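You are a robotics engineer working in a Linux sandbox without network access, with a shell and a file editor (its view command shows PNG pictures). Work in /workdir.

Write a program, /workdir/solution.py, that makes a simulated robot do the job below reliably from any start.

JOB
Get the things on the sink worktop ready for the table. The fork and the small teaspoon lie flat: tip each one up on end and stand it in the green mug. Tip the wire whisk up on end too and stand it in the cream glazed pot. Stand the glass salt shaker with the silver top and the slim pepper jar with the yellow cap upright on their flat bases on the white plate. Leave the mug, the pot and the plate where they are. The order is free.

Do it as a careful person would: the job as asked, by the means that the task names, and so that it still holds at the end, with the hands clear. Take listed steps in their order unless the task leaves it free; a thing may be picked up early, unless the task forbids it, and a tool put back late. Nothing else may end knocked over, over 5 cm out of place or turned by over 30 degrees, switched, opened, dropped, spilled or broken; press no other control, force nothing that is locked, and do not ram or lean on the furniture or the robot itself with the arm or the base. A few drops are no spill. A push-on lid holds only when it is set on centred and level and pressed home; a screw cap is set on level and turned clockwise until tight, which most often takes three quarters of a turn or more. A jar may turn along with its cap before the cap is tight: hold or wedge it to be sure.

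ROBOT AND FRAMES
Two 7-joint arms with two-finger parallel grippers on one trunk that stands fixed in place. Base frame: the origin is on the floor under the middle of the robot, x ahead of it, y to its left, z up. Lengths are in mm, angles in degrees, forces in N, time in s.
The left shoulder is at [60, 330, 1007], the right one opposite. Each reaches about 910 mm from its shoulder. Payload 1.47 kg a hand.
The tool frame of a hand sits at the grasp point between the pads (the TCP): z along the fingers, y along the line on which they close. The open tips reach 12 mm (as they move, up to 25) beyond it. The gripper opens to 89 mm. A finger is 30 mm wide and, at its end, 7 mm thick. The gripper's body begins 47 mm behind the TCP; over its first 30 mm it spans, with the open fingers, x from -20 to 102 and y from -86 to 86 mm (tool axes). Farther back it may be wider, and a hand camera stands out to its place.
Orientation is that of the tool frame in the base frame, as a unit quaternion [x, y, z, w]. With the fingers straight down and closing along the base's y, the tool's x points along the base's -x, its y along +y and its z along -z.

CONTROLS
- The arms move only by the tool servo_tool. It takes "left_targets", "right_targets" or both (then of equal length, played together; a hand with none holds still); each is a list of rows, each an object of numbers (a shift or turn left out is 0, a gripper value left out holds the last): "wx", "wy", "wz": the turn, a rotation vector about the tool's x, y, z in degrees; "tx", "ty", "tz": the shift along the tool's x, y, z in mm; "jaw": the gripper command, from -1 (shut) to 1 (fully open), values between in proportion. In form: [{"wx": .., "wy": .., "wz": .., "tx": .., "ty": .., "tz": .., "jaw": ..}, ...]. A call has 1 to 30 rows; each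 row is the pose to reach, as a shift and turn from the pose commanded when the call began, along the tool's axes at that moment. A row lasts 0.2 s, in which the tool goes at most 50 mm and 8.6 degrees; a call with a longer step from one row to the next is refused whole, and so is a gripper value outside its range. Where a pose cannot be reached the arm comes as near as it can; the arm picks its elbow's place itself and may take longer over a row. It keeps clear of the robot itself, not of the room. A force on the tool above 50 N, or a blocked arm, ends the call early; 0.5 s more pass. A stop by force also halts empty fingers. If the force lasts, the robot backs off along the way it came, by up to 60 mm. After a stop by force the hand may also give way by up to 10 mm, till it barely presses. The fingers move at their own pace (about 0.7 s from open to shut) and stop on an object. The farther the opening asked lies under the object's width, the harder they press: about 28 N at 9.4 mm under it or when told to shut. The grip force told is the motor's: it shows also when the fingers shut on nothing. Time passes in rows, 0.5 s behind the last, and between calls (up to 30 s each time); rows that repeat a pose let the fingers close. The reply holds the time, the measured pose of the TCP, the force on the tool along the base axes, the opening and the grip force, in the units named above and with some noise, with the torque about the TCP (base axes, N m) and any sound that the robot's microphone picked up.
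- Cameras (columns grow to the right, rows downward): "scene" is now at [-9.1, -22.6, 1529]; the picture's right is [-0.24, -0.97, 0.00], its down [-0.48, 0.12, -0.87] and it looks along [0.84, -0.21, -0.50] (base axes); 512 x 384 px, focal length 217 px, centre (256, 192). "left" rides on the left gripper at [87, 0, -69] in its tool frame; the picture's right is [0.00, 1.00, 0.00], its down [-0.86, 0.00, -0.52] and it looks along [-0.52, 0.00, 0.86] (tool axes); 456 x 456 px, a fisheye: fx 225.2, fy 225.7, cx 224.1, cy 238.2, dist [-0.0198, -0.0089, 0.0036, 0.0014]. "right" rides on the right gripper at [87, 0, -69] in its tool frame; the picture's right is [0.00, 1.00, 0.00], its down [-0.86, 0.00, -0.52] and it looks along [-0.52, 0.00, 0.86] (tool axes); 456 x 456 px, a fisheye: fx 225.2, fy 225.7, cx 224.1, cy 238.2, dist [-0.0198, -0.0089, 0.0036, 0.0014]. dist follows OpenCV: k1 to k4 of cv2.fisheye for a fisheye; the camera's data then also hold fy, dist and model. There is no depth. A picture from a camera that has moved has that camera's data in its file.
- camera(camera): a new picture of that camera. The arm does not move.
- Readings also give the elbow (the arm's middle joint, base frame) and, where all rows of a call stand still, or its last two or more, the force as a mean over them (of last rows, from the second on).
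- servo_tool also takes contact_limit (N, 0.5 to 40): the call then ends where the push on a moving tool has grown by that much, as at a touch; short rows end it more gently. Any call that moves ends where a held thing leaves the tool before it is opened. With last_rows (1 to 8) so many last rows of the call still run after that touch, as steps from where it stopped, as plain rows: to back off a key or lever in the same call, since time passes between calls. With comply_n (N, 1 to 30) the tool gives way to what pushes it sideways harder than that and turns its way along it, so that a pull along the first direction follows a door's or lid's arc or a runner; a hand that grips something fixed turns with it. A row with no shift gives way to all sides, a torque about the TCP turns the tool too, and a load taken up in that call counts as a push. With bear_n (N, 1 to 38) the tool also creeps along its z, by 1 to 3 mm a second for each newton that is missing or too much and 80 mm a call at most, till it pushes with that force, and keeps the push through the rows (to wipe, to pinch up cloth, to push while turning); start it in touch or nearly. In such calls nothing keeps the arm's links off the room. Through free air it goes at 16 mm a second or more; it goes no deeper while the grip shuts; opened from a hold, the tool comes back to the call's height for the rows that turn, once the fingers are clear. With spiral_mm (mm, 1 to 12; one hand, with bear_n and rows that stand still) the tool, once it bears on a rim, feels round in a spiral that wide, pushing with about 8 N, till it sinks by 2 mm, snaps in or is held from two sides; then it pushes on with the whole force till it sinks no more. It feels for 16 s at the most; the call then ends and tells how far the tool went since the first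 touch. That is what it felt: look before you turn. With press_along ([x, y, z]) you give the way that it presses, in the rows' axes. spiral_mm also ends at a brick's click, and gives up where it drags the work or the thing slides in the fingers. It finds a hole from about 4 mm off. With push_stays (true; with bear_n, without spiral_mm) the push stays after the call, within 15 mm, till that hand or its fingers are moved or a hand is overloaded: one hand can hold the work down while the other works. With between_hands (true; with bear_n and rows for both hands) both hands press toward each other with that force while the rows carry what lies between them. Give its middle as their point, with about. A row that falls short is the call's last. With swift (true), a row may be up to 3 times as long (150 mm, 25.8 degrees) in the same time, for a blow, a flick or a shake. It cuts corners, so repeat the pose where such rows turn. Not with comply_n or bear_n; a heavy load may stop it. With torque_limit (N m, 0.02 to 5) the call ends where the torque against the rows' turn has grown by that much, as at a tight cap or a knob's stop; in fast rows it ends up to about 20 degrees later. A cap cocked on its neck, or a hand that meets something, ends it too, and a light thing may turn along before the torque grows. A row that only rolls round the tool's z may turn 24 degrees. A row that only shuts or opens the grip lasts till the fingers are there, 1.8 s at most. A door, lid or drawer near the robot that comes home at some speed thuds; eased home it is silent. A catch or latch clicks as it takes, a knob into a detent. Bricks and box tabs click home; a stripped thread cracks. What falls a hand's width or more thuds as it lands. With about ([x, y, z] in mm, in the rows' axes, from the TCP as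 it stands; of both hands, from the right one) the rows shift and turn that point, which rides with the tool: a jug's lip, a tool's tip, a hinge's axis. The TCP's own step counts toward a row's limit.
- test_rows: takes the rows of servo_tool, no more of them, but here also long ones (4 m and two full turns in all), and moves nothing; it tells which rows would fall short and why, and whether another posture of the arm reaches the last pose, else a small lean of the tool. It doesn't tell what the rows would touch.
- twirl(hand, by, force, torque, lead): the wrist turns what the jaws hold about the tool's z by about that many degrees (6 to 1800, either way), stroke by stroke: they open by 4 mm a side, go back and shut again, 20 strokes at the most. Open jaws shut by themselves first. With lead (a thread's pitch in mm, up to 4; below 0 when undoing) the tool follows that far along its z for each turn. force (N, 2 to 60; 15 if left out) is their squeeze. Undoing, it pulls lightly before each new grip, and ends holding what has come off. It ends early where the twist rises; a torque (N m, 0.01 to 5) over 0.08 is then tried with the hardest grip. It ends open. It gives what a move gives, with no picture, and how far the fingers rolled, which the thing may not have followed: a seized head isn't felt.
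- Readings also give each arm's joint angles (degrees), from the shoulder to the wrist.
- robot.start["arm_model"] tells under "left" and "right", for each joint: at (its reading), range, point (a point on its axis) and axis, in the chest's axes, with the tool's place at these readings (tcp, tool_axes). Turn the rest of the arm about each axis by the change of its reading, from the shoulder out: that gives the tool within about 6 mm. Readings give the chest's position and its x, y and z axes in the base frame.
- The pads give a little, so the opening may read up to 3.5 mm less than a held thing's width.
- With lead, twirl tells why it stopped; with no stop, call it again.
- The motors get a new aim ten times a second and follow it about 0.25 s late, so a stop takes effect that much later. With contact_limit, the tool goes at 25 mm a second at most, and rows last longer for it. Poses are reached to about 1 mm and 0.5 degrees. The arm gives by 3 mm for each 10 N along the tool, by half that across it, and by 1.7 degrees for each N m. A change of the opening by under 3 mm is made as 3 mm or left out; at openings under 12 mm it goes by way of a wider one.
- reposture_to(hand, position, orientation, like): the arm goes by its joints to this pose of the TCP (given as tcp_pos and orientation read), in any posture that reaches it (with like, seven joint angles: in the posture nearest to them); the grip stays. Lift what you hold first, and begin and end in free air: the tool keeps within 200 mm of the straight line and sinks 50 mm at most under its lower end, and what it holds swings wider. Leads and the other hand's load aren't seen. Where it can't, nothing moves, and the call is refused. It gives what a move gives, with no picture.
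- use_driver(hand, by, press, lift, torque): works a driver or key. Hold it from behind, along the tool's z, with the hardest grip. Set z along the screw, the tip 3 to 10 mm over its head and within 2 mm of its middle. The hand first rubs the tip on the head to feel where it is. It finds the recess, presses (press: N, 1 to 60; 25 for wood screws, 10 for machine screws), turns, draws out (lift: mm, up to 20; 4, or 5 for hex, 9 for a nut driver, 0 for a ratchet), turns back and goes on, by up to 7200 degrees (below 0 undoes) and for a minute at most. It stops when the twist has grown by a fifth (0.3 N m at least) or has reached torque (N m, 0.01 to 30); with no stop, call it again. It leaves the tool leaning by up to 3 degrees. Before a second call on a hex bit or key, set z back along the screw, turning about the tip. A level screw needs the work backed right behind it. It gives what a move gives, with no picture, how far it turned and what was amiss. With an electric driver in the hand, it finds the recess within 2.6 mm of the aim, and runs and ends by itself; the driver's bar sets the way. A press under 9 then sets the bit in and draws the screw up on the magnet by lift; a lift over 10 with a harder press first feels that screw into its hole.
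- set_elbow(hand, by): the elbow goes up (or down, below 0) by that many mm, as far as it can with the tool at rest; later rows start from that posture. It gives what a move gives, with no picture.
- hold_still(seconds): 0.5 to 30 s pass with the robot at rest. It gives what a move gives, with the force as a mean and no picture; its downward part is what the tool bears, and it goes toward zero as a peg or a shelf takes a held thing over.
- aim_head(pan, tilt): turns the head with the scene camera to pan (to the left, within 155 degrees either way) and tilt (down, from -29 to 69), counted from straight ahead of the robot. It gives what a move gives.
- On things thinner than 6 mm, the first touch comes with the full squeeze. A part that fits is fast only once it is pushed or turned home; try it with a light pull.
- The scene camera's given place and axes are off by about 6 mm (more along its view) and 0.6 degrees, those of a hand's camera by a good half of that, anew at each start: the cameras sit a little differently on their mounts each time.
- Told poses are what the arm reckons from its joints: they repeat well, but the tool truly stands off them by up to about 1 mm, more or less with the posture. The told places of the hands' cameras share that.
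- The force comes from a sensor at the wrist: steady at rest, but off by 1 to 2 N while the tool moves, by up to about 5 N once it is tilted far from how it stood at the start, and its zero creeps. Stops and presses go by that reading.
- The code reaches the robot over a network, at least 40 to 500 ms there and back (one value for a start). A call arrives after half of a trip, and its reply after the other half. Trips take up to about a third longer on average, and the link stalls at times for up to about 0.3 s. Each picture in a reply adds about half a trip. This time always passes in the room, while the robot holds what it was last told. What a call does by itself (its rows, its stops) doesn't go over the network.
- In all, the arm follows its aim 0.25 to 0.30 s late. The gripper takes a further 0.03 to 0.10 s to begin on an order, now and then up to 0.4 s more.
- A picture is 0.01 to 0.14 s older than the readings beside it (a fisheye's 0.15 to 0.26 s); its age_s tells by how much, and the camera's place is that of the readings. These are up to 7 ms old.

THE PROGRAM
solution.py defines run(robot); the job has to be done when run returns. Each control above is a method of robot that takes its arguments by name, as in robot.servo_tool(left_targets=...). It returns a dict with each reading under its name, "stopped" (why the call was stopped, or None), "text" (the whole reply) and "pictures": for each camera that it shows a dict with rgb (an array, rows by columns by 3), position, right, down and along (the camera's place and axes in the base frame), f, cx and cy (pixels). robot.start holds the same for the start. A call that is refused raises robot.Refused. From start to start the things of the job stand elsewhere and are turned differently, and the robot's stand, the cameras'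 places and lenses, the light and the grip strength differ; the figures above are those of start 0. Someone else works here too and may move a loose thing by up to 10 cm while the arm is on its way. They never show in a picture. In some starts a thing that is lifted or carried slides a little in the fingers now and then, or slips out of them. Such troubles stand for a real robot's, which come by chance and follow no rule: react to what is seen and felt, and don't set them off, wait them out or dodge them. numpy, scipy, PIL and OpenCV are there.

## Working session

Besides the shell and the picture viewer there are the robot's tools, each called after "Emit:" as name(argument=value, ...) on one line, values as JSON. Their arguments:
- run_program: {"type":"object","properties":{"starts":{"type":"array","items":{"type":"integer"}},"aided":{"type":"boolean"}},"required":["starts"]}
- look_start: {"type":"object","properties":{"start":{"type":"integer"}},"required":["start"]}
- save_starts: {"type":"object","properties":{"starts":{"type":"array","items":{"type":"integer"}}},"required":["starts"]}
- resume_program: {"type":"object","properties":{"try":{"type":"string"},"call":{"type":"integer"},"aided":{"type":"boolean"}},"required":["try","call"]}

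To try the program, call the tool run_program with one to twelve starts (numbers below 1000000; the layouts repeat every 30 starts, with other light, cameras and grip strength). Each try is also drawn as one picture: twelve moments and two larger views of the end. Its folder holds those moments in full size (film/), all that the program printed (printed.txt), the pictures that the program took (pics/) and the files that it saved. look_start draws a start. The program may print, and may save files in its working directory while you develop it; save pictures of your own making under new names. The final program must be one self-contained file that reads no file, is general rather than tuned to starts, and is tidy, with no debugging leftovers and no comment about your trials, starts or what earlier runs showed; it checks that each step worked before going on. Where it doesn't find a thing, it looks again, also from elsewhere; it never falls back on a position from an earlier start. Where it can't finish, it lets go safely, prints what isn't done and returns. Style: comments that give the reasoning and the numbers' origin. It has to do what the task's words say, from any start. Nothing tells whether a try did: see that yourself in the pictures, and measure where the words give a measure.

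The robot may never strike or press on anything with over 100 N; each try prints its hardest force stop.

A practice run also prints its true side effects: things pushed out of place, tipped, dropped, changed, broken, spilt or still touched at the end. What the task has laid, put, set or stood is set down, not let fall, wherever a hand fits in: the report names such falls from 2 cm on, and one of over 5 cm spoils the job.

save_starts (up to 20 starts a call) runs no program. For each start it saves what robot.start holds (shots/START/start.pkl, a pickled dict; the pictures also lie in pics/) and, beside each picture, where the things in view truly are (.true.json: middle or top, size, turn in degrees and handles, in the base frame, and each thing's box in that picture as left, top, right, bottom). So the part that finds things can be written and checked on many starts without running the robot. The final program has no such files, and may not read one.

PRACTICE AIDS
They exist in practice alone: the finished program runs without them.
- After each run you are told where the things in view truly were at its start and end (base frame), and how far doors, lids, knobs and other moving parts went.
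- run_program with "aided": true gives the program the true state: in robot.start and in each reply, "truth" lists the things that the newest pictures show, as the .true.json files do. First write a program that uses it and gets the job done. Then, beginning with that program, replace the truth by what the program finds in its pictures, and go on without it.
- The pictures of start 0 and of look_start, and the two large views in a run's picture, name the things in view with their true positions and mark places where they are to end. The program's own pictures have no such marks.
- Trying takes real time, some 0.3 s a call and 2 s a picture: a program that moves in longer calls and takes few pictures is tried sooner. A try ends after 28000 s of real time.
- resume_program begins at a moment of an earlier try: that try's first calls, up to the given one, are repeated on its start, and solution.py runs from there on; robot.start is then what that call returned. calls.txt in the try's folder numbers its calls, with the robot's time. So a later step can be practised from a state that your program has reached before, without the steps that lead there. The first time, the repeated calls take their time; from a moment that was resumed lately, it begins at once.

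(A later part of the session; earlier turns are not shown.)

```bash
cd /workdir/src; cat 30_room.py 40_rig.py
```

```text
# --------------------------------------------------------------------------- the room

DEPTH = 616.0     # the worktop from its front edge to its back edge
FREE_LENGTH = 620.0   # from the worktop's end to the sink's rim
FENCE_GAP = 30.0  # the fence's posts stand 35 mm behind the worktop; 5 mm allow for error


class Room:
    """What the arm has to keep clear of.

    The worktop's frame has its origin at the free front corner, x toward the fence, y toward the sink.
    """

    def __init__(self, worktop, drums=(), rods=()):
        self.worktop = worktop
        tap = carried(worktop, np.array([[480.0, 910.0, 0.0]]))[0]
        # Upright drums (x, y, radius, top): the tap with its spout, the robot's neck and head, and
        # the room beside each shoulder, where a laden table may stand.
        fixed = [(tap[0], tap[1], 150, 1300), (-40, 0, 120, 1650), (-50, 850, 380, 1100), (-50, -850, 380, 1100)]
        self.drums = np.array(fixed + list(drums), np.float32)
        # Rods with round ends: both ends and the radius.
        self.rods = np.array(list(rods), np.float32).reshape(-1, 7)

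    def on_top(self, points):
        """How far points lie inside the free part of the worktop, seen from above."""
        local = (points - self.worktop[:3, 3]) @ self.worktop[:3, :3]
        x, y = local[..., 0], local[..., 1]
        return np.minimum(np.minimum(x, DEPTH - x), np.minimum(y, FREE_LENGTH - y))

    def gaps(self, centres, radii, top=True):
        """The gap of each ball to the room."""
        p = centres.astype(np.float32)
        x, y, z = p[..., 0], p[..., 1], p[..., 2]
        gap = DEPTH + FENCE_GAP - (p - self.worktop[:3, 3]) @ self.worktop[:3, 0]
        if top:
            gap = np.minimum(gap, z - TOP)
        for cx, cy, radius, height in self.drums:
            out, over = np.hypot(x - cx, y - cy) - radius, z - height
            inside = np.minimum(np.maximum(out, over), 0)
            gap = np.minimum(gap, np.hypot(np.maximum(out, 0), np.maximum(over, 0)) + inside)
        for rod in self.rods:
            gap = np.minimum(gap, rod_distance(p, rod[:3], rod[3:6]) - rod[6])
        return gap - radii

    def clearance(self, centres, radii, top=True):
        """The smallest gap of each set of balls (..., n, 3)."""
        return self.gaps(centres, radii, top).min(-1)


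def rod_distance(points, a, b):
    d, along = points - a, b - a
    t = np.clip(d @ along / (along @ along + 1e-6), 0, 1)
    d = d - t[..., None] * along
    return np.sqrt(np.einsum("...i,...i", d, d))


def ring(middle, radius, thickness):
    """A level ring as twelve rods."""
    corners = middle + heading(np.arange(13) * np.pi / 6) * radius
    return [np.r_[a, b, thickness] for a, b in zip(corners[:-1], corners[1:])]


def arm_rods(arm, q):
    """A resting arm as a few rods, for the other one to keep clear of."""
    centres, tool = arm.balls(q)
    hand = carried(tool, np.array([(0, 0, -150), (0, 0, -40), (88, 0, -82), (0, 60, -20), (0, -60, -20)], float))
    pairs = [(centres[0], centres[1], 62), (centres[2], centres[5], 58), (centres[5], centres[7], 52),
             (centres[7], centres[9], 56), (centres[10], centres[16], 58), (centres[15], centres[18], 54),
             (centres[18], hand[0], 54), (hand[0], hand[1], 60), (hand[0], hand[2], 32), (hand[3], hand[4], 42)]
    return [np.r_[a, b, r] for a, b, r in pairs]


# --------------------------------------------------------------------------- free moves

class Body:
    """An arm with its jaws at some opening, in a room."""

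    def __init__(self, arm, room, width):
        self.arm, self.room = arm, room
        self.hand = hand_balls(width)

    def _arm_gaps(self, centres, tool):
        # The camera can fold back onto the arm's own links up to the forearm.
        camera = carried(tool, BODY_BALLS[5:6, :3])
        own = np.linalg.norm(centres[..., :15, :] - camera, axis=-1) - ARM_BALLS[:15, 4] - BODY_BALLS[5, 3]
        return np.concatenate([self.room.gaps(centres, ARM_BALLS[:, 4]), own.min(-1, keepdims=True)], -1)

    def arm_clearance(self, q):
        return self._arm_gaps(*self.arm.balls(q)).min(-1)

    def hand_clearance(self, tools, touching=False):
        """With `touching`, the fingers may reach the worktop; the gripper's body never may."""
        centres = carried(tools, self.hand[:, :3])
        gap = self.room.clearance(centres, self.hand[:, 3], top=not touching)
        big = self.hand[:, 3] > 15
        return np.minimum(gap, (centres[..., big, 2] - self.hand[big, 3] - TOP).min(-1))

    def gaps(self, q):
        """The gap of each part of arm and hand."""
        centres, tool = self.arm.balls(q)
        hand = self.room.gaps(carried(tool, self.hand[:, :3]), self.hand[:, 3])
        return np.concatenate([self._arm_gaps(centres, tool), hand], -1)

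    def can_follow(self, q, *tools, least=8.0):
        """The posture after the servo's straight moves through the tool poses; None if the arm cannot make them."""
        path, fine = self.arm.follow(q, as_rows([self.arm.forward(q), *tools], 25))
        gap = self.arm_clearance(np.vstack([q, path]))
        return path[-1] if fine and gap.min() > min(least, gap[0] - 1) else None


def find_route(body, start, goal):
    """Postures to pass through, joined by straight lines in joint space; None if no way is found.

    Two via points are moved about by the cross-entropy method until the way is short and clear.
    """
    wanted, least = 35.0, 15.0     # gaps; the lesser is the error of the balls plus that of the things' places
    ends = body.gaps(np.array([start, goal]))
    weight = np.array([1, 1, 0.8, 0.8, 0.4, 0.4, 0.3])

    def judge(ways, steps):
        t = (np.arange(steps) + 0.5)[:, None] / steps
        q = (ways[:, :-1, None] + t * np.diff(ways, axis=1)[:, :, None]).reshape(len(ways), -1, 7)
        gap = body.gaps(q)
        # The gap of a part that is tight at one end of the way need only grow as the arm leaves that end.
        eased = np.minimum(ends[0] + 25 * np.linalg.norm(q - start, axis=-1, keepdims=True),
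                           ends[1] + 25 * np.linalg.norm(q - goal, axis=-1, keepdims=True)) - 3
        fault = np.maximum(np.minimum(least, eased) - gap, 0).max((1, 2))
        cost = np.linalg.norm(np.diff(ways, axis=1) * weight, axis=-1).sum(1)
        cost += 0.05 * np.maximum(np.minimum(wanted, eased) - gap, 0).max((1, 2))
        return cost + 0.3 * fault + 2 * (fault > 0), fault

    def is_clear(way):
        steps = int(np.abs(np.diff(way, axis=0)).max() / 0.015) + 2
        return judge(way[None], steps)[1][0] <= 0

    straight = np.array([start, goal])
    if is_clear(straight):
        return straight
    rng = np.random.default_rng(0)
    for spread, steps in ((0.2, 8), (0.45, 12), (0.8, 16)):
        mean = start + np.array([[1 / 3], [2 / 3]]) * (goal - start)
        sigma, best = np.full((2, 7), spread), mean
        for _ in range(14):
            # Half of the scatter moves both via points together, which lifts a whole stretch.
            via = mean + sigma * (rng.normal(size=(90, 2, 7)) + rng.normal(size=(90, 1, 7))) / np.sqrt(2)
            via[0] = best
            via = np.clip(via, *JOINT_RANGE.T)
            ways = np.concatenate([np.broadcast_to(start, (90, 1, 7)), via, np.broadcast_to(goal, (90, 1, 7))], 1)
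            order = np.argsort(judge(ways, steps)[0])[:14]
            best, mean = via[order[0]], via[order].mean(0)
            sigma = 0.4 * sigma + 0.6 * via[order].std(0) + 0.005
        for way in ways[order[:5]]:
            if is_clear(way):
                return way
    return None


# --------------------------------------------------------------------------- driving the robot

# With joint 6 bent backward, reposture_to may take another posture than it is asked for.
# It is therefore aimed only at postures with joint 6 above this; the servo does the rest.
WRIST_BENT = np.radians(10)


def is_drawn_back(q):
    """The upper arm leans back and the elbow is well bent. There reposture_to keeps to its aim only in short legs."""
    return (q[..., 1] < np.radians(-15)) & (q[..., 3] > np.radians(70))


class Setback(Exception):
    """A step did not go as planned; the job looks again and tries anew."""


class Rig:
    """The robot's controls, with poses as 4x4 matrices and the last readings at hand."""

    def __init__(self, robot):
        self.robot = robot
        self.now = dict(robot.start)
        self.arms = {hand: Arm(robot.start, hand) for hand in HANDS}
        self.mounts = {hand: find_mount(robot.start["pictures"][hand], self.tool(hand)) for hand in HANDS}

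    def _note(self, reply):
        self.now.update(reply)
        return reply["stopped"]

    def joints(self, hand):
        return np.radians(self.now[hand + "_joint angles"])

    def tool(self, hand):
        return pose(self.now[hand + "_tcp_pos"], Rotation.from_quat(self.now[hand + "_orientation"]).as_matrix())

    def width(self, hand):
        return self.now[hand + "_grip_width"]

    def rest(self, seconds=0.5):
        self._note(self.robot.hold_still(seconds=seconds))

    def jaws(self, hand, width):
        """Sets the opening; 0 shuts with the full grip. Repeated rows let the fingers settle."""
        row = {"jaw": float(np.clip(2 * width / OPEN - 1, -1, 1))}
        return self._note(self.robot.servo_tool(**{hand + "_targets": [row] * 3}))

    def glide(self, hand, tools, step=20.0, touch=None):
        """Moves the tool through poses at `step` mm a row; with `touch` (N) it ends at a contact.

        Returns why it stopped early, or None.
        """
        limit = {} if touch is None else {"contact_limit": touch}
        poses = as_rows([self.tool(hand), *tools], step)
        # 24 rows turn by less than half a turn, so a row's rotation vector is never in doubt.
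        for part in np.array_split(poses, (len(poses) + 23) // 24):
            moves = np.linalg.inv(self.tool(hand)) @ part
            rows = np.c_[moves[:, :3, 3], Rotation.from_matrix(moves[:, :3, :3]).as_rotvec(degrees=True)]
            rows = [dict(zip(("tx", "ty", "tz", "wx", "wy", "wz"), row)) for row in rows.tolist()]
            stopped = self._note(self.robot.servo_tool(**{hand + "_targets": rows}, **limit))
            if stopped:
                return stopped
            off, turned = gap_between(self.tool(hand), part[-1])
            if off > 8 or turned > 4:
                return "the arm fell short"
        return None

    def line(self, hand, goal, step=20.0, touch=None):
        return self.glide(hand, [goal], step, touch)

    def swing(self, hand, goal, splits=2):
        """Moves straight in joint space; a move that the robot refuses is tried in halves."""
        tool = self.arms[hand].forward(goal)
        try:
            stopped = self._note(self.robot.reposture_to(
                hand=hand, position=tool[:3, 3].tolist(), like=np.degrees(goal).tolist(),
                orientation=Rotation.from_matrix(tool[:3, :3]).as_quat().tolist()))
        except self.robot.Refused as refusal:
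            if splits == 0:
                raise Setback(f"the {hand} arm refused a move: {refusal}")
            self.swing(hand, (self.joints(hand) + goal) / 2, splits - 1)
            return self.swing(hand, goal, splits - 1)
        if stopped:
            raise Setback(stopped)
        # The links are compared, since with the upper arm upright joints 1 and 3 may trade without moving the elbow.
        reached, asked = self.arms[hand].balls(np.array([self.joints(hand), goal]))[0]
        if np.linalg.norm(reached - asked, axis=1).max() > 100:
            raise Setback(f"the {hand} arm took another posture than was asked")

    def travel(self, hand, body, way):
        """Follows a route in legs so short that the robot has no cause to seek a way of its own."""
        t = np.linspace(0, 1, 9)[:, None]
        for a, b in zip(way[:-1], way[1:]):
            for legs in range(1, 18):
                stops = a + np.linspace(0, 1, legs + 1)[:, None] * (b - a)
                tools = body.arm.forward(stops[:-1, None] + t * (b - a) / legs)
                tcp = tools[..., :3, 3]
                astray = np.linalg.norm(tcp - (tcp[:, :1] + t * (tcp[:, -1:] - tcp[:, :1])), axis=-1).max()
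                sunk = (np.minimum(tcp[:, 0, 2], tcp[:, -1, 2]) - tcp[..., 2].min(1)).max()
                short = np.abs(b - a).max() < np.radians(20) * legs or not is_drawn_back(stops[1:]).any()
                if short and astray < 100 and sunk < 25:     # half of what reposture_to allows itself
                    break
            for stop, leg in zip(stops[1:], tools):
                if stop[5] > WRIST_BENT or body.can_follow(self.joints(hand), *leg[1:]) is None:
                    self.swing(hand, stop)
                elif stopped := self.glide(hand, leg[1:], step=40):
                    raise Setback(stopped)

    def view(self, camera, picture=None):
        """The given picture or a new one, for which the arm first rests: a hand's is a quarter of a second old."""
        if picture is None:
            self.rest()
            picture = self.robot.camera(camera=camera)["pictures"][camera]
        view = View(picture, carried(self.tool(camera), self.mounts[camera][None])[0] if camera in HANDS else None)
        for hand in HANDS:
            if hand == camera:
                view.hide_gripper(self.tool(hand), self.width(hand))
            else:
                centres, tool = self.arms[hand].balls(self.joints(hand))
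                balls = hand_balls(self.width(hand))
                view.hide_balls(centres, ARM_BALLS[:, 4] + 5)
                view.hide_balls(carried(tool, balls[:, :3]), balls[:, 3] + 5)
        return view
```

```bash
cd /workdir/src; cat 50_plan.py
```

```text
# --------------------------------------------------------------------------- what is known of the scene

class Scene:
    """Where things are believed to be."""

    def __init__(self, worktop, arms):
        self.worktop, self.arms = worktop, arms
        self.vessels = {}     # vessel -> xy of its middle
        self.items = {}       # item -> frame
        self.placed = set()   # items that are in or on their vessel
        self.handled = set()  # items that may have turned over, since the fingers have been at them
        self.handle = np.zeros(120)     # what speaks for each direction of the mug's handle, every 3 degrees
        self.sightings = dict.fromkeys(BY_SIZE, 0)     # views that agree on a thing's place; with 0 it is a guess
        self.whim, self.chance = 0.0, np.random.default_rng(0)     # how much chance adds to the costs of plans
        self.parked = {hand: parking_posture(arm, worktop) for hand, arm in arms.items()}

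    def frame_of(self, thing):
        return lying(self.vessels[thing], 0.0) if thing in self.vessels else self.items.get(thing)

    def note(self, thing, frame, sightings):
        self.sightings[thing] = sightings
        if thing is MUG and sightings < 2:
            self.handle[:] = 0
        if thing in VESSELS:
            self.vessels[thing] = frame[:2, 3]
        else:
            self.items[thing] = frame

    def spot(self, x, y):
        """Points on the worktop, from its own coordinates."""
        return carried(self.worktop, np.c_[x, y, 0 * np.asarray(x)])

    def ground(self, xy):
        """The height on which a thing rests: the worktop, or the plate with its rising rim."""
        out = np.linalg.norm(xy - self.vessels.get(PLATE, np.inf), axis=-1)
        return np.interp(out, [PLATE.inner, PLATE.outer], [PLATE.floor, PLATE.rim], right=TOP)

    def room(self, hand, without=(), bare=None, other=None):
        """The obstacles for one arm, with the other one parked or in the posture `other`.

        Things `without` are left out, and the hand may dip into the mouth of the vessel `bare`.
        """
        drums, rods = [], []
        for vessel, xy in self.vessels.items():
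            half = (vessel.outer - vessel.inner) / 2
            if vessel is bare:
                rods += ring(np.r_[xy, vessel.rim - half], vessel.inner + half, half)
            if vessel not in without:
                drums.append((*xy, vessel.outer, vessel.rim - (2 * half + 5) * (vessel is bare)))
        if MUG in self.vessels and MUG not in without:     # its handle may point any way that the views leave open
            likely = (self.handle > self.handle.max() - 0.06).reshape(12, -1).any(1)
            rods += list(np.array(ring(np.r_[self.vessels[MUG], TOP + 50], 54, 22))[likely])
        if POT not in self.vessels:    # until it is found, the tallest thing may stand anywhere
            drums.append((*self.spot(305, 310)[0, :2], 440, POT.rim))
        for item, frame in self.items.items():
            if item is WHISK and item in self.placed:     # it rolls along the rim, so its handle may be anywhere on it
                rods += ring(np.r_[self.vessels[POT], POT.rim + 40], 100, 35)
            elif item not in without:
                rods += item.rods(frame)
            lost = item in self.handled and not self.sightings[item]
            if lost and item.vessel not in (PLATE, bare):     # it may have fallen into its vessel, and stick out
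                drums.append((*self.vessels[item.vessel], item.vessel.outer + 45, TOP + np.ptp(item.ends)))
        idle = other_hand(hand)
        rods += arm_rods(self.arms[idle], self.parked[idle] if other is None else other)
        return Room(self.worktop, drums, rods)

    def body(self, hand, width, **which):
        return Body(self.arms[hand], self.room(hand, **which), width)

    def terrain(self, without):
        """All that stands on the worktop but one item, as upright drums."""
        drums = [(*xy, vessel.outer, vessel.rim + RIM_CLEAR - CLEAR) for vessel, xy in self.vessels.items()]
        if MUG in self.vessels:     # its handle reaches 75 mm from the middle
            drums.append((*self.vessels[MUG], 75, MUG.rim))
        for item, frame in self.items.items():
            if item is not without:
                centres, radii = carried(frame, item.balls[:, :3]), item.balls[:, 3]
                drums.append(np.c_[centres[:, :2], radii + 3, centres[:, 2] + radii])
        return np.vstack(drums).astype(np.float32)


def other_hand(hand):
    return HANDS[hand == "left"]


def parking_posture(arm, worktop):
    """The hand high in front of its own shoulder, as far out as the fence allows, with the worktop in its view."""
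    x, y, z, tilt = grid([200, 280, 360], [210, 270, 330], [1350, 1450], np.radians([25, 35, 45]))
    middle = carried(worktop, np.array([[DEPTH / 2, FREE_LENGTH / 2, 0]]))[0]
    yaw = np.arctan2(middle[1] - arm.side * y, middle[0] - x)
    index, q = arm.solve(pose(np.c_[x, arm.side * y, z], hand_turn(yaw, tilt)))
    gap = Body(arm, Room(worktop), OPEN).gaps(q).min(-1)
    cost = (0.06 * np.maximum(40 - gap, 0) + (0.001 * x - 0.006 * y - 0.002 * z)[index]
            + 0.3 * np.linalg.norm(q - arm.home, axis=1) + 3 * np.maximum(np.radians(14) - joint_room(q), 0))
    return q[np.argmin(cost)]


# --------------------------------------------------------------------------- choosing grips and places

HOVER = 75.0      # the hand waits this far over a grip: the tips are then above the tallest shaker
BACK_OFF = 55.0   # the open fingers draw back this far, which frees the thickest thing
CLEAR = 12.0      # a load passes this far over things: three times the error of their measured places
RIM_CLEAR = 22.0  # and this far over a rim, so that it may slide by 10 mm without dragging the vessel along
LOW = 8.0         # its height over the bare worktop, from which a shaker that slips out stays on its feet
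LEAN = np.radians(20)   # enough that a utensil comes to rest against the rim on the side that was chosen
WIDE, NARROW = 13.0, 7.0     # room on each side of a thing in the open jaws; its place is known to 3 mm


class Grips:
    """Tool poses in the frame of a thing that rests as in `frame`, and what speaks against each.

    With `spare` places, they are grips that serve only to move it on the worktop.
    """

    def __init__(self, item, frame, play, spare=None):
        posture, places = posture_of(item, frame), np.array(spare or item.grips, float)
        self.thick = item.thickness(places)
        self.opening = self.thick + 2 * play
        self.release = self.thick + 2 * (NARROW if item.stands else play)     # on the plate the other shaker is near
        if is_upright(item, frame):
            tilt, x = grid(np.radians([0, 20, 35, 50, -20, -35, -50, -65]), item.grips)
            rot = hand_turn(0.0, tilt)
            tip = carried(posture, item.centre_line(x)) + 14 * rot[:, :, 2]     # the pads' middle lies 14 mm behind
            cost, usable = 0.5 * np.abs(tilt) + 0.2 * (tilt < 0), np.full(len(x), True)
        else:
            tilts, leans = (range(-60, 61, 12), range(-30, 31, 10)) if spare else (item.tilts, [0])
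            tilt, lean, flip, rank = grid(np.radians(tilts), np.radians(leans), [0, 1], np.arange(len(places)))
            behind, centre, ahead = (carried(posture, item.centre_line(places[rank] + dx)) for dx in (-12, 0, 12))
            bend = np.arctan2((ahead - behind)[:, 1], (ahead - behind)[:, 0])     # a fork on its edge lies in a curve
            rot = turn(EZ, bend) @ turn(EX, lean) @ hand_turn(0.0, tilt) @ turn(EZ, np.pi * flip)
            # A thin handle is pinched with the tips' lowest corner on the worktop, a thick one about its axis.
            lowest = np.abs(rot[:, 2, :2]) @ [15, self.opening / 2 + 7] + 3 * item.round
            beyond = np.minimum((lowest - centre[:, 2]) / rot[:, 2, 2], 12 if item.round else np.inf)
            tip = centre + beyond[:, None] * rot[:, :, 2]
            # Leaning sideways gains reach, but holds only a part that lies high enough for the upper finger.
            needed = 2 + self.thick / 2 * np.abs(np.sin(lean)) * (not item.round)
            usable = (lean == 0) | (beyond + 10 * np.abs(np.tan(tilt)) > needed)
            # Tilted pads hold less of a handle; with the camera over the handle's end the hand can come lower.
            cost = 0.4 * (tilt / np.abs(tilt).max()) ** 2 + 0.4 * flip * (not spare) + 0.2 * rank + 3 * np.abs(lean)
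        self.poses = (np.linalg.inv(posture) @ pose(tip - rot[:, :, 2] * tip_reach(self.thick), rot))[usable]
        self.cost = cost[usable]


def leaning_places(item, scene):
    """Frames in which a utensil has its foot on the vessel's floor and its handle just short of the rim."""
    vessel, room = item.vessel, 0.8 * item.vessel.inner     # a handle that wedges at the rim pushes the vessel away
    others = [other for other in scene.placed if other.vessel is vessel and other is not item]
    # A utensil that is there already may cross the middle, so the next one can also go down beside it, and steeper.
    yaw, side, aside, lean = grid(compass(15), compass(30),
                                  [0, 10, -10, 18, -18] if others else [0], [LEAN, LEAN / 2] if others else [LEAN])
    toward = yaw + np.pi + side      # side 0 leans toward the hand
    rot = turn(EZ, toward) @ turn(EY, lean) @ turn(EZ, -toward) @ erect(item, yaw)
    skin = (item.skin() - item.foot) @ inverse(rot)
    rise = vessel.floor - skin[..., 2].min(1)
    inside = skin[..., 2] + rise[:, None] < vessel.rim + 2
    along = (skin * heading(toward)[:, None]).sum(-1)
    across = (skin * heading(toward + np.pi / 2)[:, None]).sum(-1) + aside[:, None]
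    slide = np.where(inside, np.sqrt(np.maximum(room ** 2 - across ** 2, 0)) - along, np.inf).min(1)
    foot = heading(toward) * slide[:, None] + heading(toward + np.pi / 2) * aside[:, None] + rise[:, None] * EZ
    frames = pose(np.r_[scene.vessels[vessel], 0] + foot - apply(rot, item.foot), rot)
    # Flat cutlery rests best on its face; leaning on its edge it rolls over first.
    cost = (0.0 if item.round else 0.4) * np.abs(np.sin(side)) + 0.3 * (lean < LEAN)
    fits = np.where(inside, np.hypot(along + slide[:, None], across), 0).max(1) < room + 2
    frames, cost = frames[fits], cost[fits]
    for other in others:     # that one's place is known to about 5 mm
        gap = np.array([way_down_gap(item, frame, other, scene.items[other]) for frame in frames])
        cost += 0.12 * np.maximum(12 - gap, 0) + 0.5 * np.maximum(6 - gap, 0)
    best = np.argsort(cost)[:400]
    return frames[best], cost[best]


def way_down_gap(item, frame, other, other_frame):
    """How near a thing comes to another while it is lowered into its place."""
    d = carried(frame, item.skin())[:, None] - carried(other_frame, other.skin())
    d[..., 2] = np.maximum(d[..., 2], 0)     # on the way it passes through all higher places
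    return np.sqrt(np.einsum("...i,...i", d, d).min())


def plate_places(item, scene):
    """Frames in which a shaker stands on the plate's flat middle, with room for the other one."""
    # 30 mm from the middle the base stays 7 mm inside the flat, and two opposite shakers are 17 mm apart.
    where, yaw = grid(compass(45), compass(20))
    xy = scene.vessels[PLATE] + 30 * heading(where)[:, :2]
    gap = np.full(len(xy), np.inf)
    for other, frame in scene.items.items():
        if other is not item:
            balls = np.linalg.norm(xy[:, None] - carried(frame, other.balls[:, :3])[:, :2], axis=-1) - other.balls[:, 3]
            gap = np.minimum(gap, balls.min(1) - item.half_width(item.ends[1]))
    cost = 0.1 * np.maximum(20 - gap, 0)
    if not any(other.stands for other in scene.placed - {item}):
        # The first one goes to the far side, out of the way of the hand that brings the second.
        cost += 1 - heading(where)[:, :2] @ unit(scene.vessels[PLATE])
    return standing(item, xy, yaw, PLATE.floor)[gap > 7], cost[gap > 7]


def places_for(item, scene):
    return plate_places(item, scene) if item.stands else leaning_places(item, scene)


def within_reach(arm, tools):
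    """Joint 7's axis passes the wrist 247 mm behind the TCP and 76 mm from its centre, which reaches 646 mm."""
    return np.linalg.norm(tools[:, :3, 3] - 247 * tools[:, :3, 2] - arm.shoulder, axis=1) < 722


def good_postures(body, tools, keep=3, step=7.5, bent=WRIST_BENT):
    """The best few postures for each tool pose: index of the pose, posture, and what speaks against it."""
    near = np.flatnonzero(within_reach(body.arm, tools))
    index, q = body.arm.solve(tools[near], step)
    # Unfolded postures with the elbow up are the easiest to get into and out of.
    plain = (np.abs(q[:, 0]) < np.radians(110)) & (np.abs(q[:, 2]) < np.radians(120)) & (q[:, 5] > bent)
    index, q = near[index[plain]], q[plain]
    gap = body.arm_clearance(q) if len(q) else np.zeros(0)
    cost = (0.04 * np.maximum(35 - gap, 0) + 3 * np.maximum(np.radians(14) - joint_room(q), 0)
            + 0.12 * (q[:, 0] ** 2 + q[:, 2] ** 2) + 0.04 * q[:, 4] ** 2 + 0.7 * is_drawn_back(q))
    order = np.lexsort((cost, index))
    order = order[gap[order] > 12]
    rank = np.arange(len(order)) - np.searchsorted(index[order], index[order])
    # Neighbours in cost are nearly the same posture, so every third is taken.
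    order = order[(rank % 3 == 0) & (rank < 3 * keep)]
    return index[order], q[order], cost[order]


class Visit:
    """The hand comes down from `above`, where q is a good posture, to `tool`, and leaves for `away`."""

    def __init__(self, body, frame, tool, above, away, q, cost):
        self.body, self.frame, self.tool, self.above, self.away = body, frame, tool, above, away
        self.q, self.cost = q, cost

    @cached_property
    def posture(self):
        """The posture at `tool`, or None if the arm cannot go there and away."""
        q = self.body.can_follow(self.q, self.tool)
        return None if q is None or self.body.can_follow(q, self.away) is None else q


def visits(body, frames, grips, cost, rise, away, most, bent):
    """For each grip, the best visits to any of the frames; `away` gives the pose to leave for."""
    f, g = grid(np.arange(len(frames)), np.arange(len(grips)))
    tools = frames[f] @ grips[g]
    cost = np.broadcast_to(cost, (len(frames), len(grips))).ravel()
    live = np.flatnonzero(within_reach(body.arm, tools))
    gap = body.hand_clearance(tools[live], touching=True)
    live, gap = live[gap > 2], gap[gap > 2]
    for others in (away(tools[live]), shifted(tools[live], 0.3 * rise * EZ), shifted(tools[live], rise * EZ)):
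        gap = np.minimum(gap, body.hand_clearance(others, touching=True))
    live, gap = live[gap > 2], gap[gap > 2]
    solvable = np.unique(body.arm.solve(tools[live], 10.0)[0])
    live, gap = live[solvable], gap[solvable]
    index, q, total = good_postures(body, shifted(tools[live], rise * EZ), bent=bent)
    total = total + cost[live[index]] + 0.05 * np.maximum(12 - gap[index], 0)
    found = [[] for _ in grips]
    for k in np.argsort(total):
        n = live[index[k]]
        if len(found[g[n]]) < most:
            found[g[n]].append(Visit(body, frames[f[n]], tools[n], shifted(tools[n], rise * EZ), away(tools[n]),
                                     q[k], total[k]))
    return found


def picks(scene, hand, item, frames, grips, cost, width, most=40):
    on_plate = scene.ground(frames[:, :2, 3]).max() > TOP
    body = scene.body(hand, width, without=[item], bare=PLATE if on_plate else None)
    return visits(body, frames, grips, cost, HOVER, lambda t: shifted(t, 30 * EZ), most, WRIST_BENT)


def settings(scene, hand, item, frames, grips, cost, width, vessel):
    """Visits that set the thing down in the given frames: in its vessel, or (None) on the worktop."""
    body = scene.body(hand, width, without=[item], bare=vessel if vessel in (MUG, POT) else None)
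    rise = RIM_CLEAR + vessel.rim - vessel.floor if vessel else CLEAR
    return visits(body, frames, grips, cost[:, None], rise, lambda t: shifted(t, -BACK_OFF * t[..., :3, 2]), 80, -np.pi)


def pairings(takes, puts, start):
    """(cost, grip's index, take, put) for the likeliest pairs with the same grip."""
    pairs = []
    for g, (some_takes, some_puts) in enumerate(zip(takes, puts)):
        if some_takes and some_puts:
            qa, qb = np.array([v.q for v in some_takes]), np.array([v.q for v in some_puts])
            first = [v.cost for v in some_takes] + 0.05 * np.linalg.norm(qa - start, axis=1)
            cost = first[:, None] + [v.cost for v in some_puts] + 0.25 * np.linalg.norm(qa[:, None] - qb, axis=-1)
            # The best put for each take and the other way round, so that one bad visit does not spoil all.
            chosen = {(a, b) for a, b in enumerate(cost.argmin(1))} | {(a, b) for b, a in enumerate(cost.argmin(0))}
            pairs += [(cost[a, b], g, some_takes[a], some_puts[b]) for a, b in sorted(chosen)]
    return pairs


# --------------------------------------------------------------------------- carrying

CARRY_STEP = 25.0     # mm a row, that is 125 mm a second: too slow to topple a shaker that slips


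def lifted(terrain, item, grip, frames, least, extra=0.0):
    """The frames (..., n, 4, 4) of a carry, at heights at which load and hand pass over all the terrain's drums.

    They go `extra` higher than they have to, and no lower than `least`.
    """
    hand = hand_balls(item.thickness(item.grips))
    p = np.float32(carried(frames, np.vstack([item.balls[:, :3], carried(grip, hand[:, :3])])))
    radii = np.float32(np.r_[item.balls[:, 3], hand[:, 3]])
    run = np.cumsum(np.insert(CARRY_STEP * row_lengths(frames @ grip, CARRY_STEP), 0, 0, -1), -1)
    need = np.float32(TOP + LOW) + radii - p[..., 2]
    for x, y, radius, top in terrain:
        out = np.hypot(p[..., 0] - x, p[..., 1] - y) - radius
        if top > TOP + 75:
            # What starts close to a tall thing, or under the pot's 32 mm of flare, may stay low while it draws away.
            lack = np.minimum(radii + CLEAR + 1 - out[..., :1, :], CLEAR + 35)
            out += np.maximum(lack - 0.4 * run[..., None], 0)
        under = (radii + CLEAR) ** 2 - np.maximum(out, 0) ** 2
        need = np.where(under > 0, np.maximum(need, top + np.sqrt(np.abs(under)) - p[..., 2]), need)
    height = np.maximum(frames[..., 2, 3] + need.max(-1) + extra, least)
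    # Start each climb early enough, at a slope of two, and one step before the obstacle.
    apart = np.maximum(np.abs(run[..., None] - run[..., None, :]) - run[..., -1:, None] / run.shape[-1], 0)
    return shifted(frames, ((height[..., None, :] - 2 * apart).max(-1) - frames[..., 2, 3])[..., None] * EZ)


def fall_risk(scene, terrain, item, frames):
    """Roughly the chance that a thing which slips out in these frames ends beyond recovery."""
    middle = carried(frames, item.balls[:, :3].mean(0)[None])[..., 0, :]
    drop = np.maximum(middle[..., 2] - TOP - (45 if item.stands else 10), 0)
    scatter = 12 + (0.6 if item.stands else 0.25) * drop
    reach = np.min([np.linalg.norm((middle - arm.shoulder)[..., :2], axis=-1) for arm in scene.arms.values()], 0)
    crowd = (np.linalg.norm(middle[..., None, :2] - terrain[:, :2], axis=-1) - terrain[:, 2]).min(-1)
    # Over the edge all is lost; beyond 820 mm or close to other things it is hard to take again.
    return (expit(-Room(scene.worktop).on_top(middle) / scatter) + 0.6 * expit((reach - 820) / scatter)
            + 0.15 * expit((30 - crowd) / scatter) + (0.003 if item.stands else 0.0003) * drop)


def carry_ways(item, start, goal, count=160, steps=36):
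    """Random ways from one frame to another: a curve, a turn about the vertical and a tipping.

    Also returns extra heights for them; every fourth one arches up, which may suit the arm better.
    """
    rng = np.random.default_rng(0)
    s = np.linspace(0, 1, steps)
    whole = Rotation.from_matrix(goal[:3, :3] @ start[:3, :3].T).as_quat()
    yaw = (2 * np.arctan2(whole[2], whole[3]) + np.pi) % (2 * np.pi) - np.pi
    tip = Rotation.from_matrix(turn(EZ, -yaw) @ goal[:3, :3] @ start[:3, :3].T).as_rotvec()
    # A far turn may have to go the other way round, to stay within the range of the wrist.
    yaw = yaw - 2 * np.pi * np.sign(yaw) * (abs(yaw) > 1.6) * (np.arange(count)[:, None] % 2)

    def timing():
        begin = rng.uniform(0, 0.55, (count, 1))
        return ramp((s - begin) / rng.uniform(0.4, 1 - begin))

    rot = turn(EZ, yaw * timing()) @ turn(unit(tip), np.linalg.norm(tip) * timing()) @ start[:3, :3]
    middle = item.balls[:, :3].mean(0)
    a, b = carried(start, middle[None])[0], carried(goal, middle[None])[0]
    bends = rng.normal(size=(2, count, 1, 3)) * rng.uniform(0, 170, (count, 1, 1)) * [1, 1, 0]
    t = s[:, None]
    curve = a + t * (b - a) + 3 * t * (1 - t) * ((1 - t) * bends[0] + t * bends[1])
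    arch = (np.arange(count) % 4 == 3)[:, None] * rng.uniform(0, 120, (count, 1)) * np.sin(np.pi * s)
    return pose(curve - rot @ middle, rot), arch


def plan_carry(scene, item, grip, frame, q, put):
    """(cost, tool poses) from the posture q, with the thing in `frame`, to a pose over `put`; None if there is no way.

    A thing can slip at any moment. So it is kept low, and over open worktop where it can be taken again.
    """
    body, terrain = put.body, scene.terrain(item)
    frames, extra = carry_ways(item, frame, put.frame)
    least = np.zeros(frames.shape[1])
    least[[0, -1]] = frame[2, 3], put.frame[2, 3] + (put.above - put.tool)[2, 3]
    frames = lifted(terrain, item, grip, frames, least, extra)
    tools = np.concatenate([np.broadcast_to(frame @ grip, (len(frames), 1, 4, 4)), frames @ grip], 1)
    cost = (row_lengths(tools, CARRY_STEP) * (0.02 + 0.3 * fall_risk(scene, terrain, item, frames))).sum(1)
    cost += 100 * ~within_reach(body.arm, tools.reshape(-1, 4, 4)).reshape(len(tools), -1).all(1)
    # The safest ways, and some others in case that the arm can follow none of those.
    order = np.argsort(cost)
    order = np.r_[order[:20], order[20::7]]
    tools, cost = tools[order], cost[order]
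    down = tools[:, -1:] + np.linspace(0, 1, 9)[1:, None, None] * (put.tool - tools[:, -1:])
    path, fine = body.arm.follow(q, np.concatenate([tools, down], 1))
    gap = body.arm_clearance(path[:, ::2]).min(1)
    cost += 0.04 * np.maximum(30 - gap, 0) + 4 * np.maximum(np.radians(8) - joint_room(path).min(1), 0)
    for k in [k for k in np.argsort(cost) if fine[k] and gap[k] > 8][:3]:
        if body.can_follow(q, *tools[k, 1:], put.tool, put.away) is not None:
            return cost[k], tools[k, 1:]
    return None


# --------------------------------------------------------------------------- whole plans

class Plan:
    def __init__(self, hand, grips, index, take, put, vessel):
        self.hand, self.grips, self.grip = hand, grips, grips.poses[index]
        self.take, self.put, self.vessel = take, put, vessel


def spins_of(item, frame):
    """The frames that look the same as this one: a standing shaker can be taken from any side."""
    if not is_upright(item, frame):
        return frame[None]
    foot = foot_of(item, frame)
    return standing(item, np.tile(foot[:2], (24, 1)), compass(15), foot[2])


def plan_between(scene, item, start, grips, frames, frame_cost, vessel):
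    """How to take a thing in the frame `start` and set it down in one of the frames; None if neither arm can."""
    pairs, starts = [], spins_of(item, start)
    frame_cost = frame_cost + scene.whim * scene.chance.random(len(frames))
    for hand in HANDS:
        whim = scene.whim * scene.chance.random((len(starts), len(grips.poses)))
        takes = picks(scene, hand, item, starts, grips.poses, grips.cost + whim, grips.opening)
        takes = [[v for v in some[:12] if v.posture is not None] for some in takes]
        usable = sorted((g for g, some in enumerate(takes) if some), key=lambda g: takes[g][0].cost)[:24]
        if usable:
            puts = settings(scene, hand, item, frames, grips.poses[usable], frame_cost, grips.release, vessel)
            found = pairings([takes[g] for g in usable], puts, scene.parked[hand])
            pairs += [(cost, usable[g], take, put, hand) for cost, g, take, put in found]
    tried, plans = [], []
    for cost, g, take, put, hand in sorted(pairs, key=lambda pair: pair[0])[:600]:
        # Working out a carry takes a while, so pairs much like one already tried are passed over.
        key = np.r_[take.q, put.q, 9 * (hand == "left")]
        if any(np.abs(key - old).max() < 0.3 for old in tried) or put.posture is None:
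            continue
        tried.append(key)
        carry = plan_carry(scene, item, grips.poses[g], take.frame, take.posture, put)
        if carry is not None:
            plans.append((cost + carry[0], Plan(hand, grips, g, take, put, vessel)))
        if len(plans) == 4 or len(tried) == 14:
            break
    return min(plans, key=lambda plan: plan[0])[1] if plans else None


def relay_spots(scene, item, places, place_cost):
    """Frames on free spots of the worktop from which a thing can be put in one of the places, and their costs."""
    frame = scene.items[item]
    x, y, yaw = grid(np.arange(110, DEPTH - 80, 55), np.arange(90, FREE_LENGTH - 80, 55), compass(30))
    spots = lying(scene.spot(x, y)[:, :2], yaw) @ posture_of(item, frame)
    room, balls = scene.room("left", without=[item]), carried(spots, item.balls[:, :3])
    free = (room.on_top(balls).min(1) > 40) & (room.clearance(balls, item.balls[:, 3], top=False) > 25)
    # Close to where it is now, it would be no better off.
    spots = spots[free & (stray(item, spots, frame) > 50)]
    grips, onward = Grips(item, frame, WIDE), []
    for hand in HANDS:
        puts = settings(scene, hand, item, places, grips.poses, place_cost, grips.release, item.vessel)
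        usable = [g for g, some in enumerate(puts) if any(v.posture is not None for v in some[:10])]
        usable = sorted(usable, key=lambda g: grips.cost[g] + puts[g][0].cost)[:4]
        if usable:
            cost = np.array([grips.cost[g] + puts[g][0].cost for g in usable])
            for g, some in zip(usable, picks(scene, hand, item, spots, grips.poses[usable], cost, grips.opening, 400)):
                ends = np.array([v.q for v in puts[g][:30]])
                onward += [(v.cost + 0.4 * np.linalg.norm(v.q - ends, axis=1).min(), v.frame) for v in some]
    onward.sort(key=lambda entry: entry[0])
    cost, spots = (np.array([entry[column] for entry in onward]) for column in (0, 1))
    first = np.sort(np.unique(spots, axis=0, return_index=True)[1])[:150]
    return spots[first], cost[first]


def plan_move(scene, item):
    """How to put a thing in its place or else on a spot from which that can be done; None if there is no way."""
    frame, places = scene.items[item], places_for(item, scene)

    def placing(start, play):
        return plan_between(scene, item, start, Grips(item, start, play), *places, item.vessel)

    if plan := placing(frame, WIDE) or placing(frame, NARROW):
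        return plan
    (spots, cost), unproven = relay_spots(scene, item, *places), None
    for spare, play in [(item.spare[0], WIDE), *[(spare, NARROW) for spare in item.spare]]:
        grips = Grips(item, frame, play, spare)
        while len(spots) and (plan := plan_between(scene, item, frame, grips, spots, cost, None)):
            if placing(plan.put.frame, WIDE):
                return plan
            # Spots near that one, with the thing turned alike, will be no better.
            unproven, other = unproven or plan, stray(item, spots, plan.put.frame) > 0.6 * np.ptp(item.ends) + 30
            spots, cost = spots[other], cost[other]
    return unproven
```

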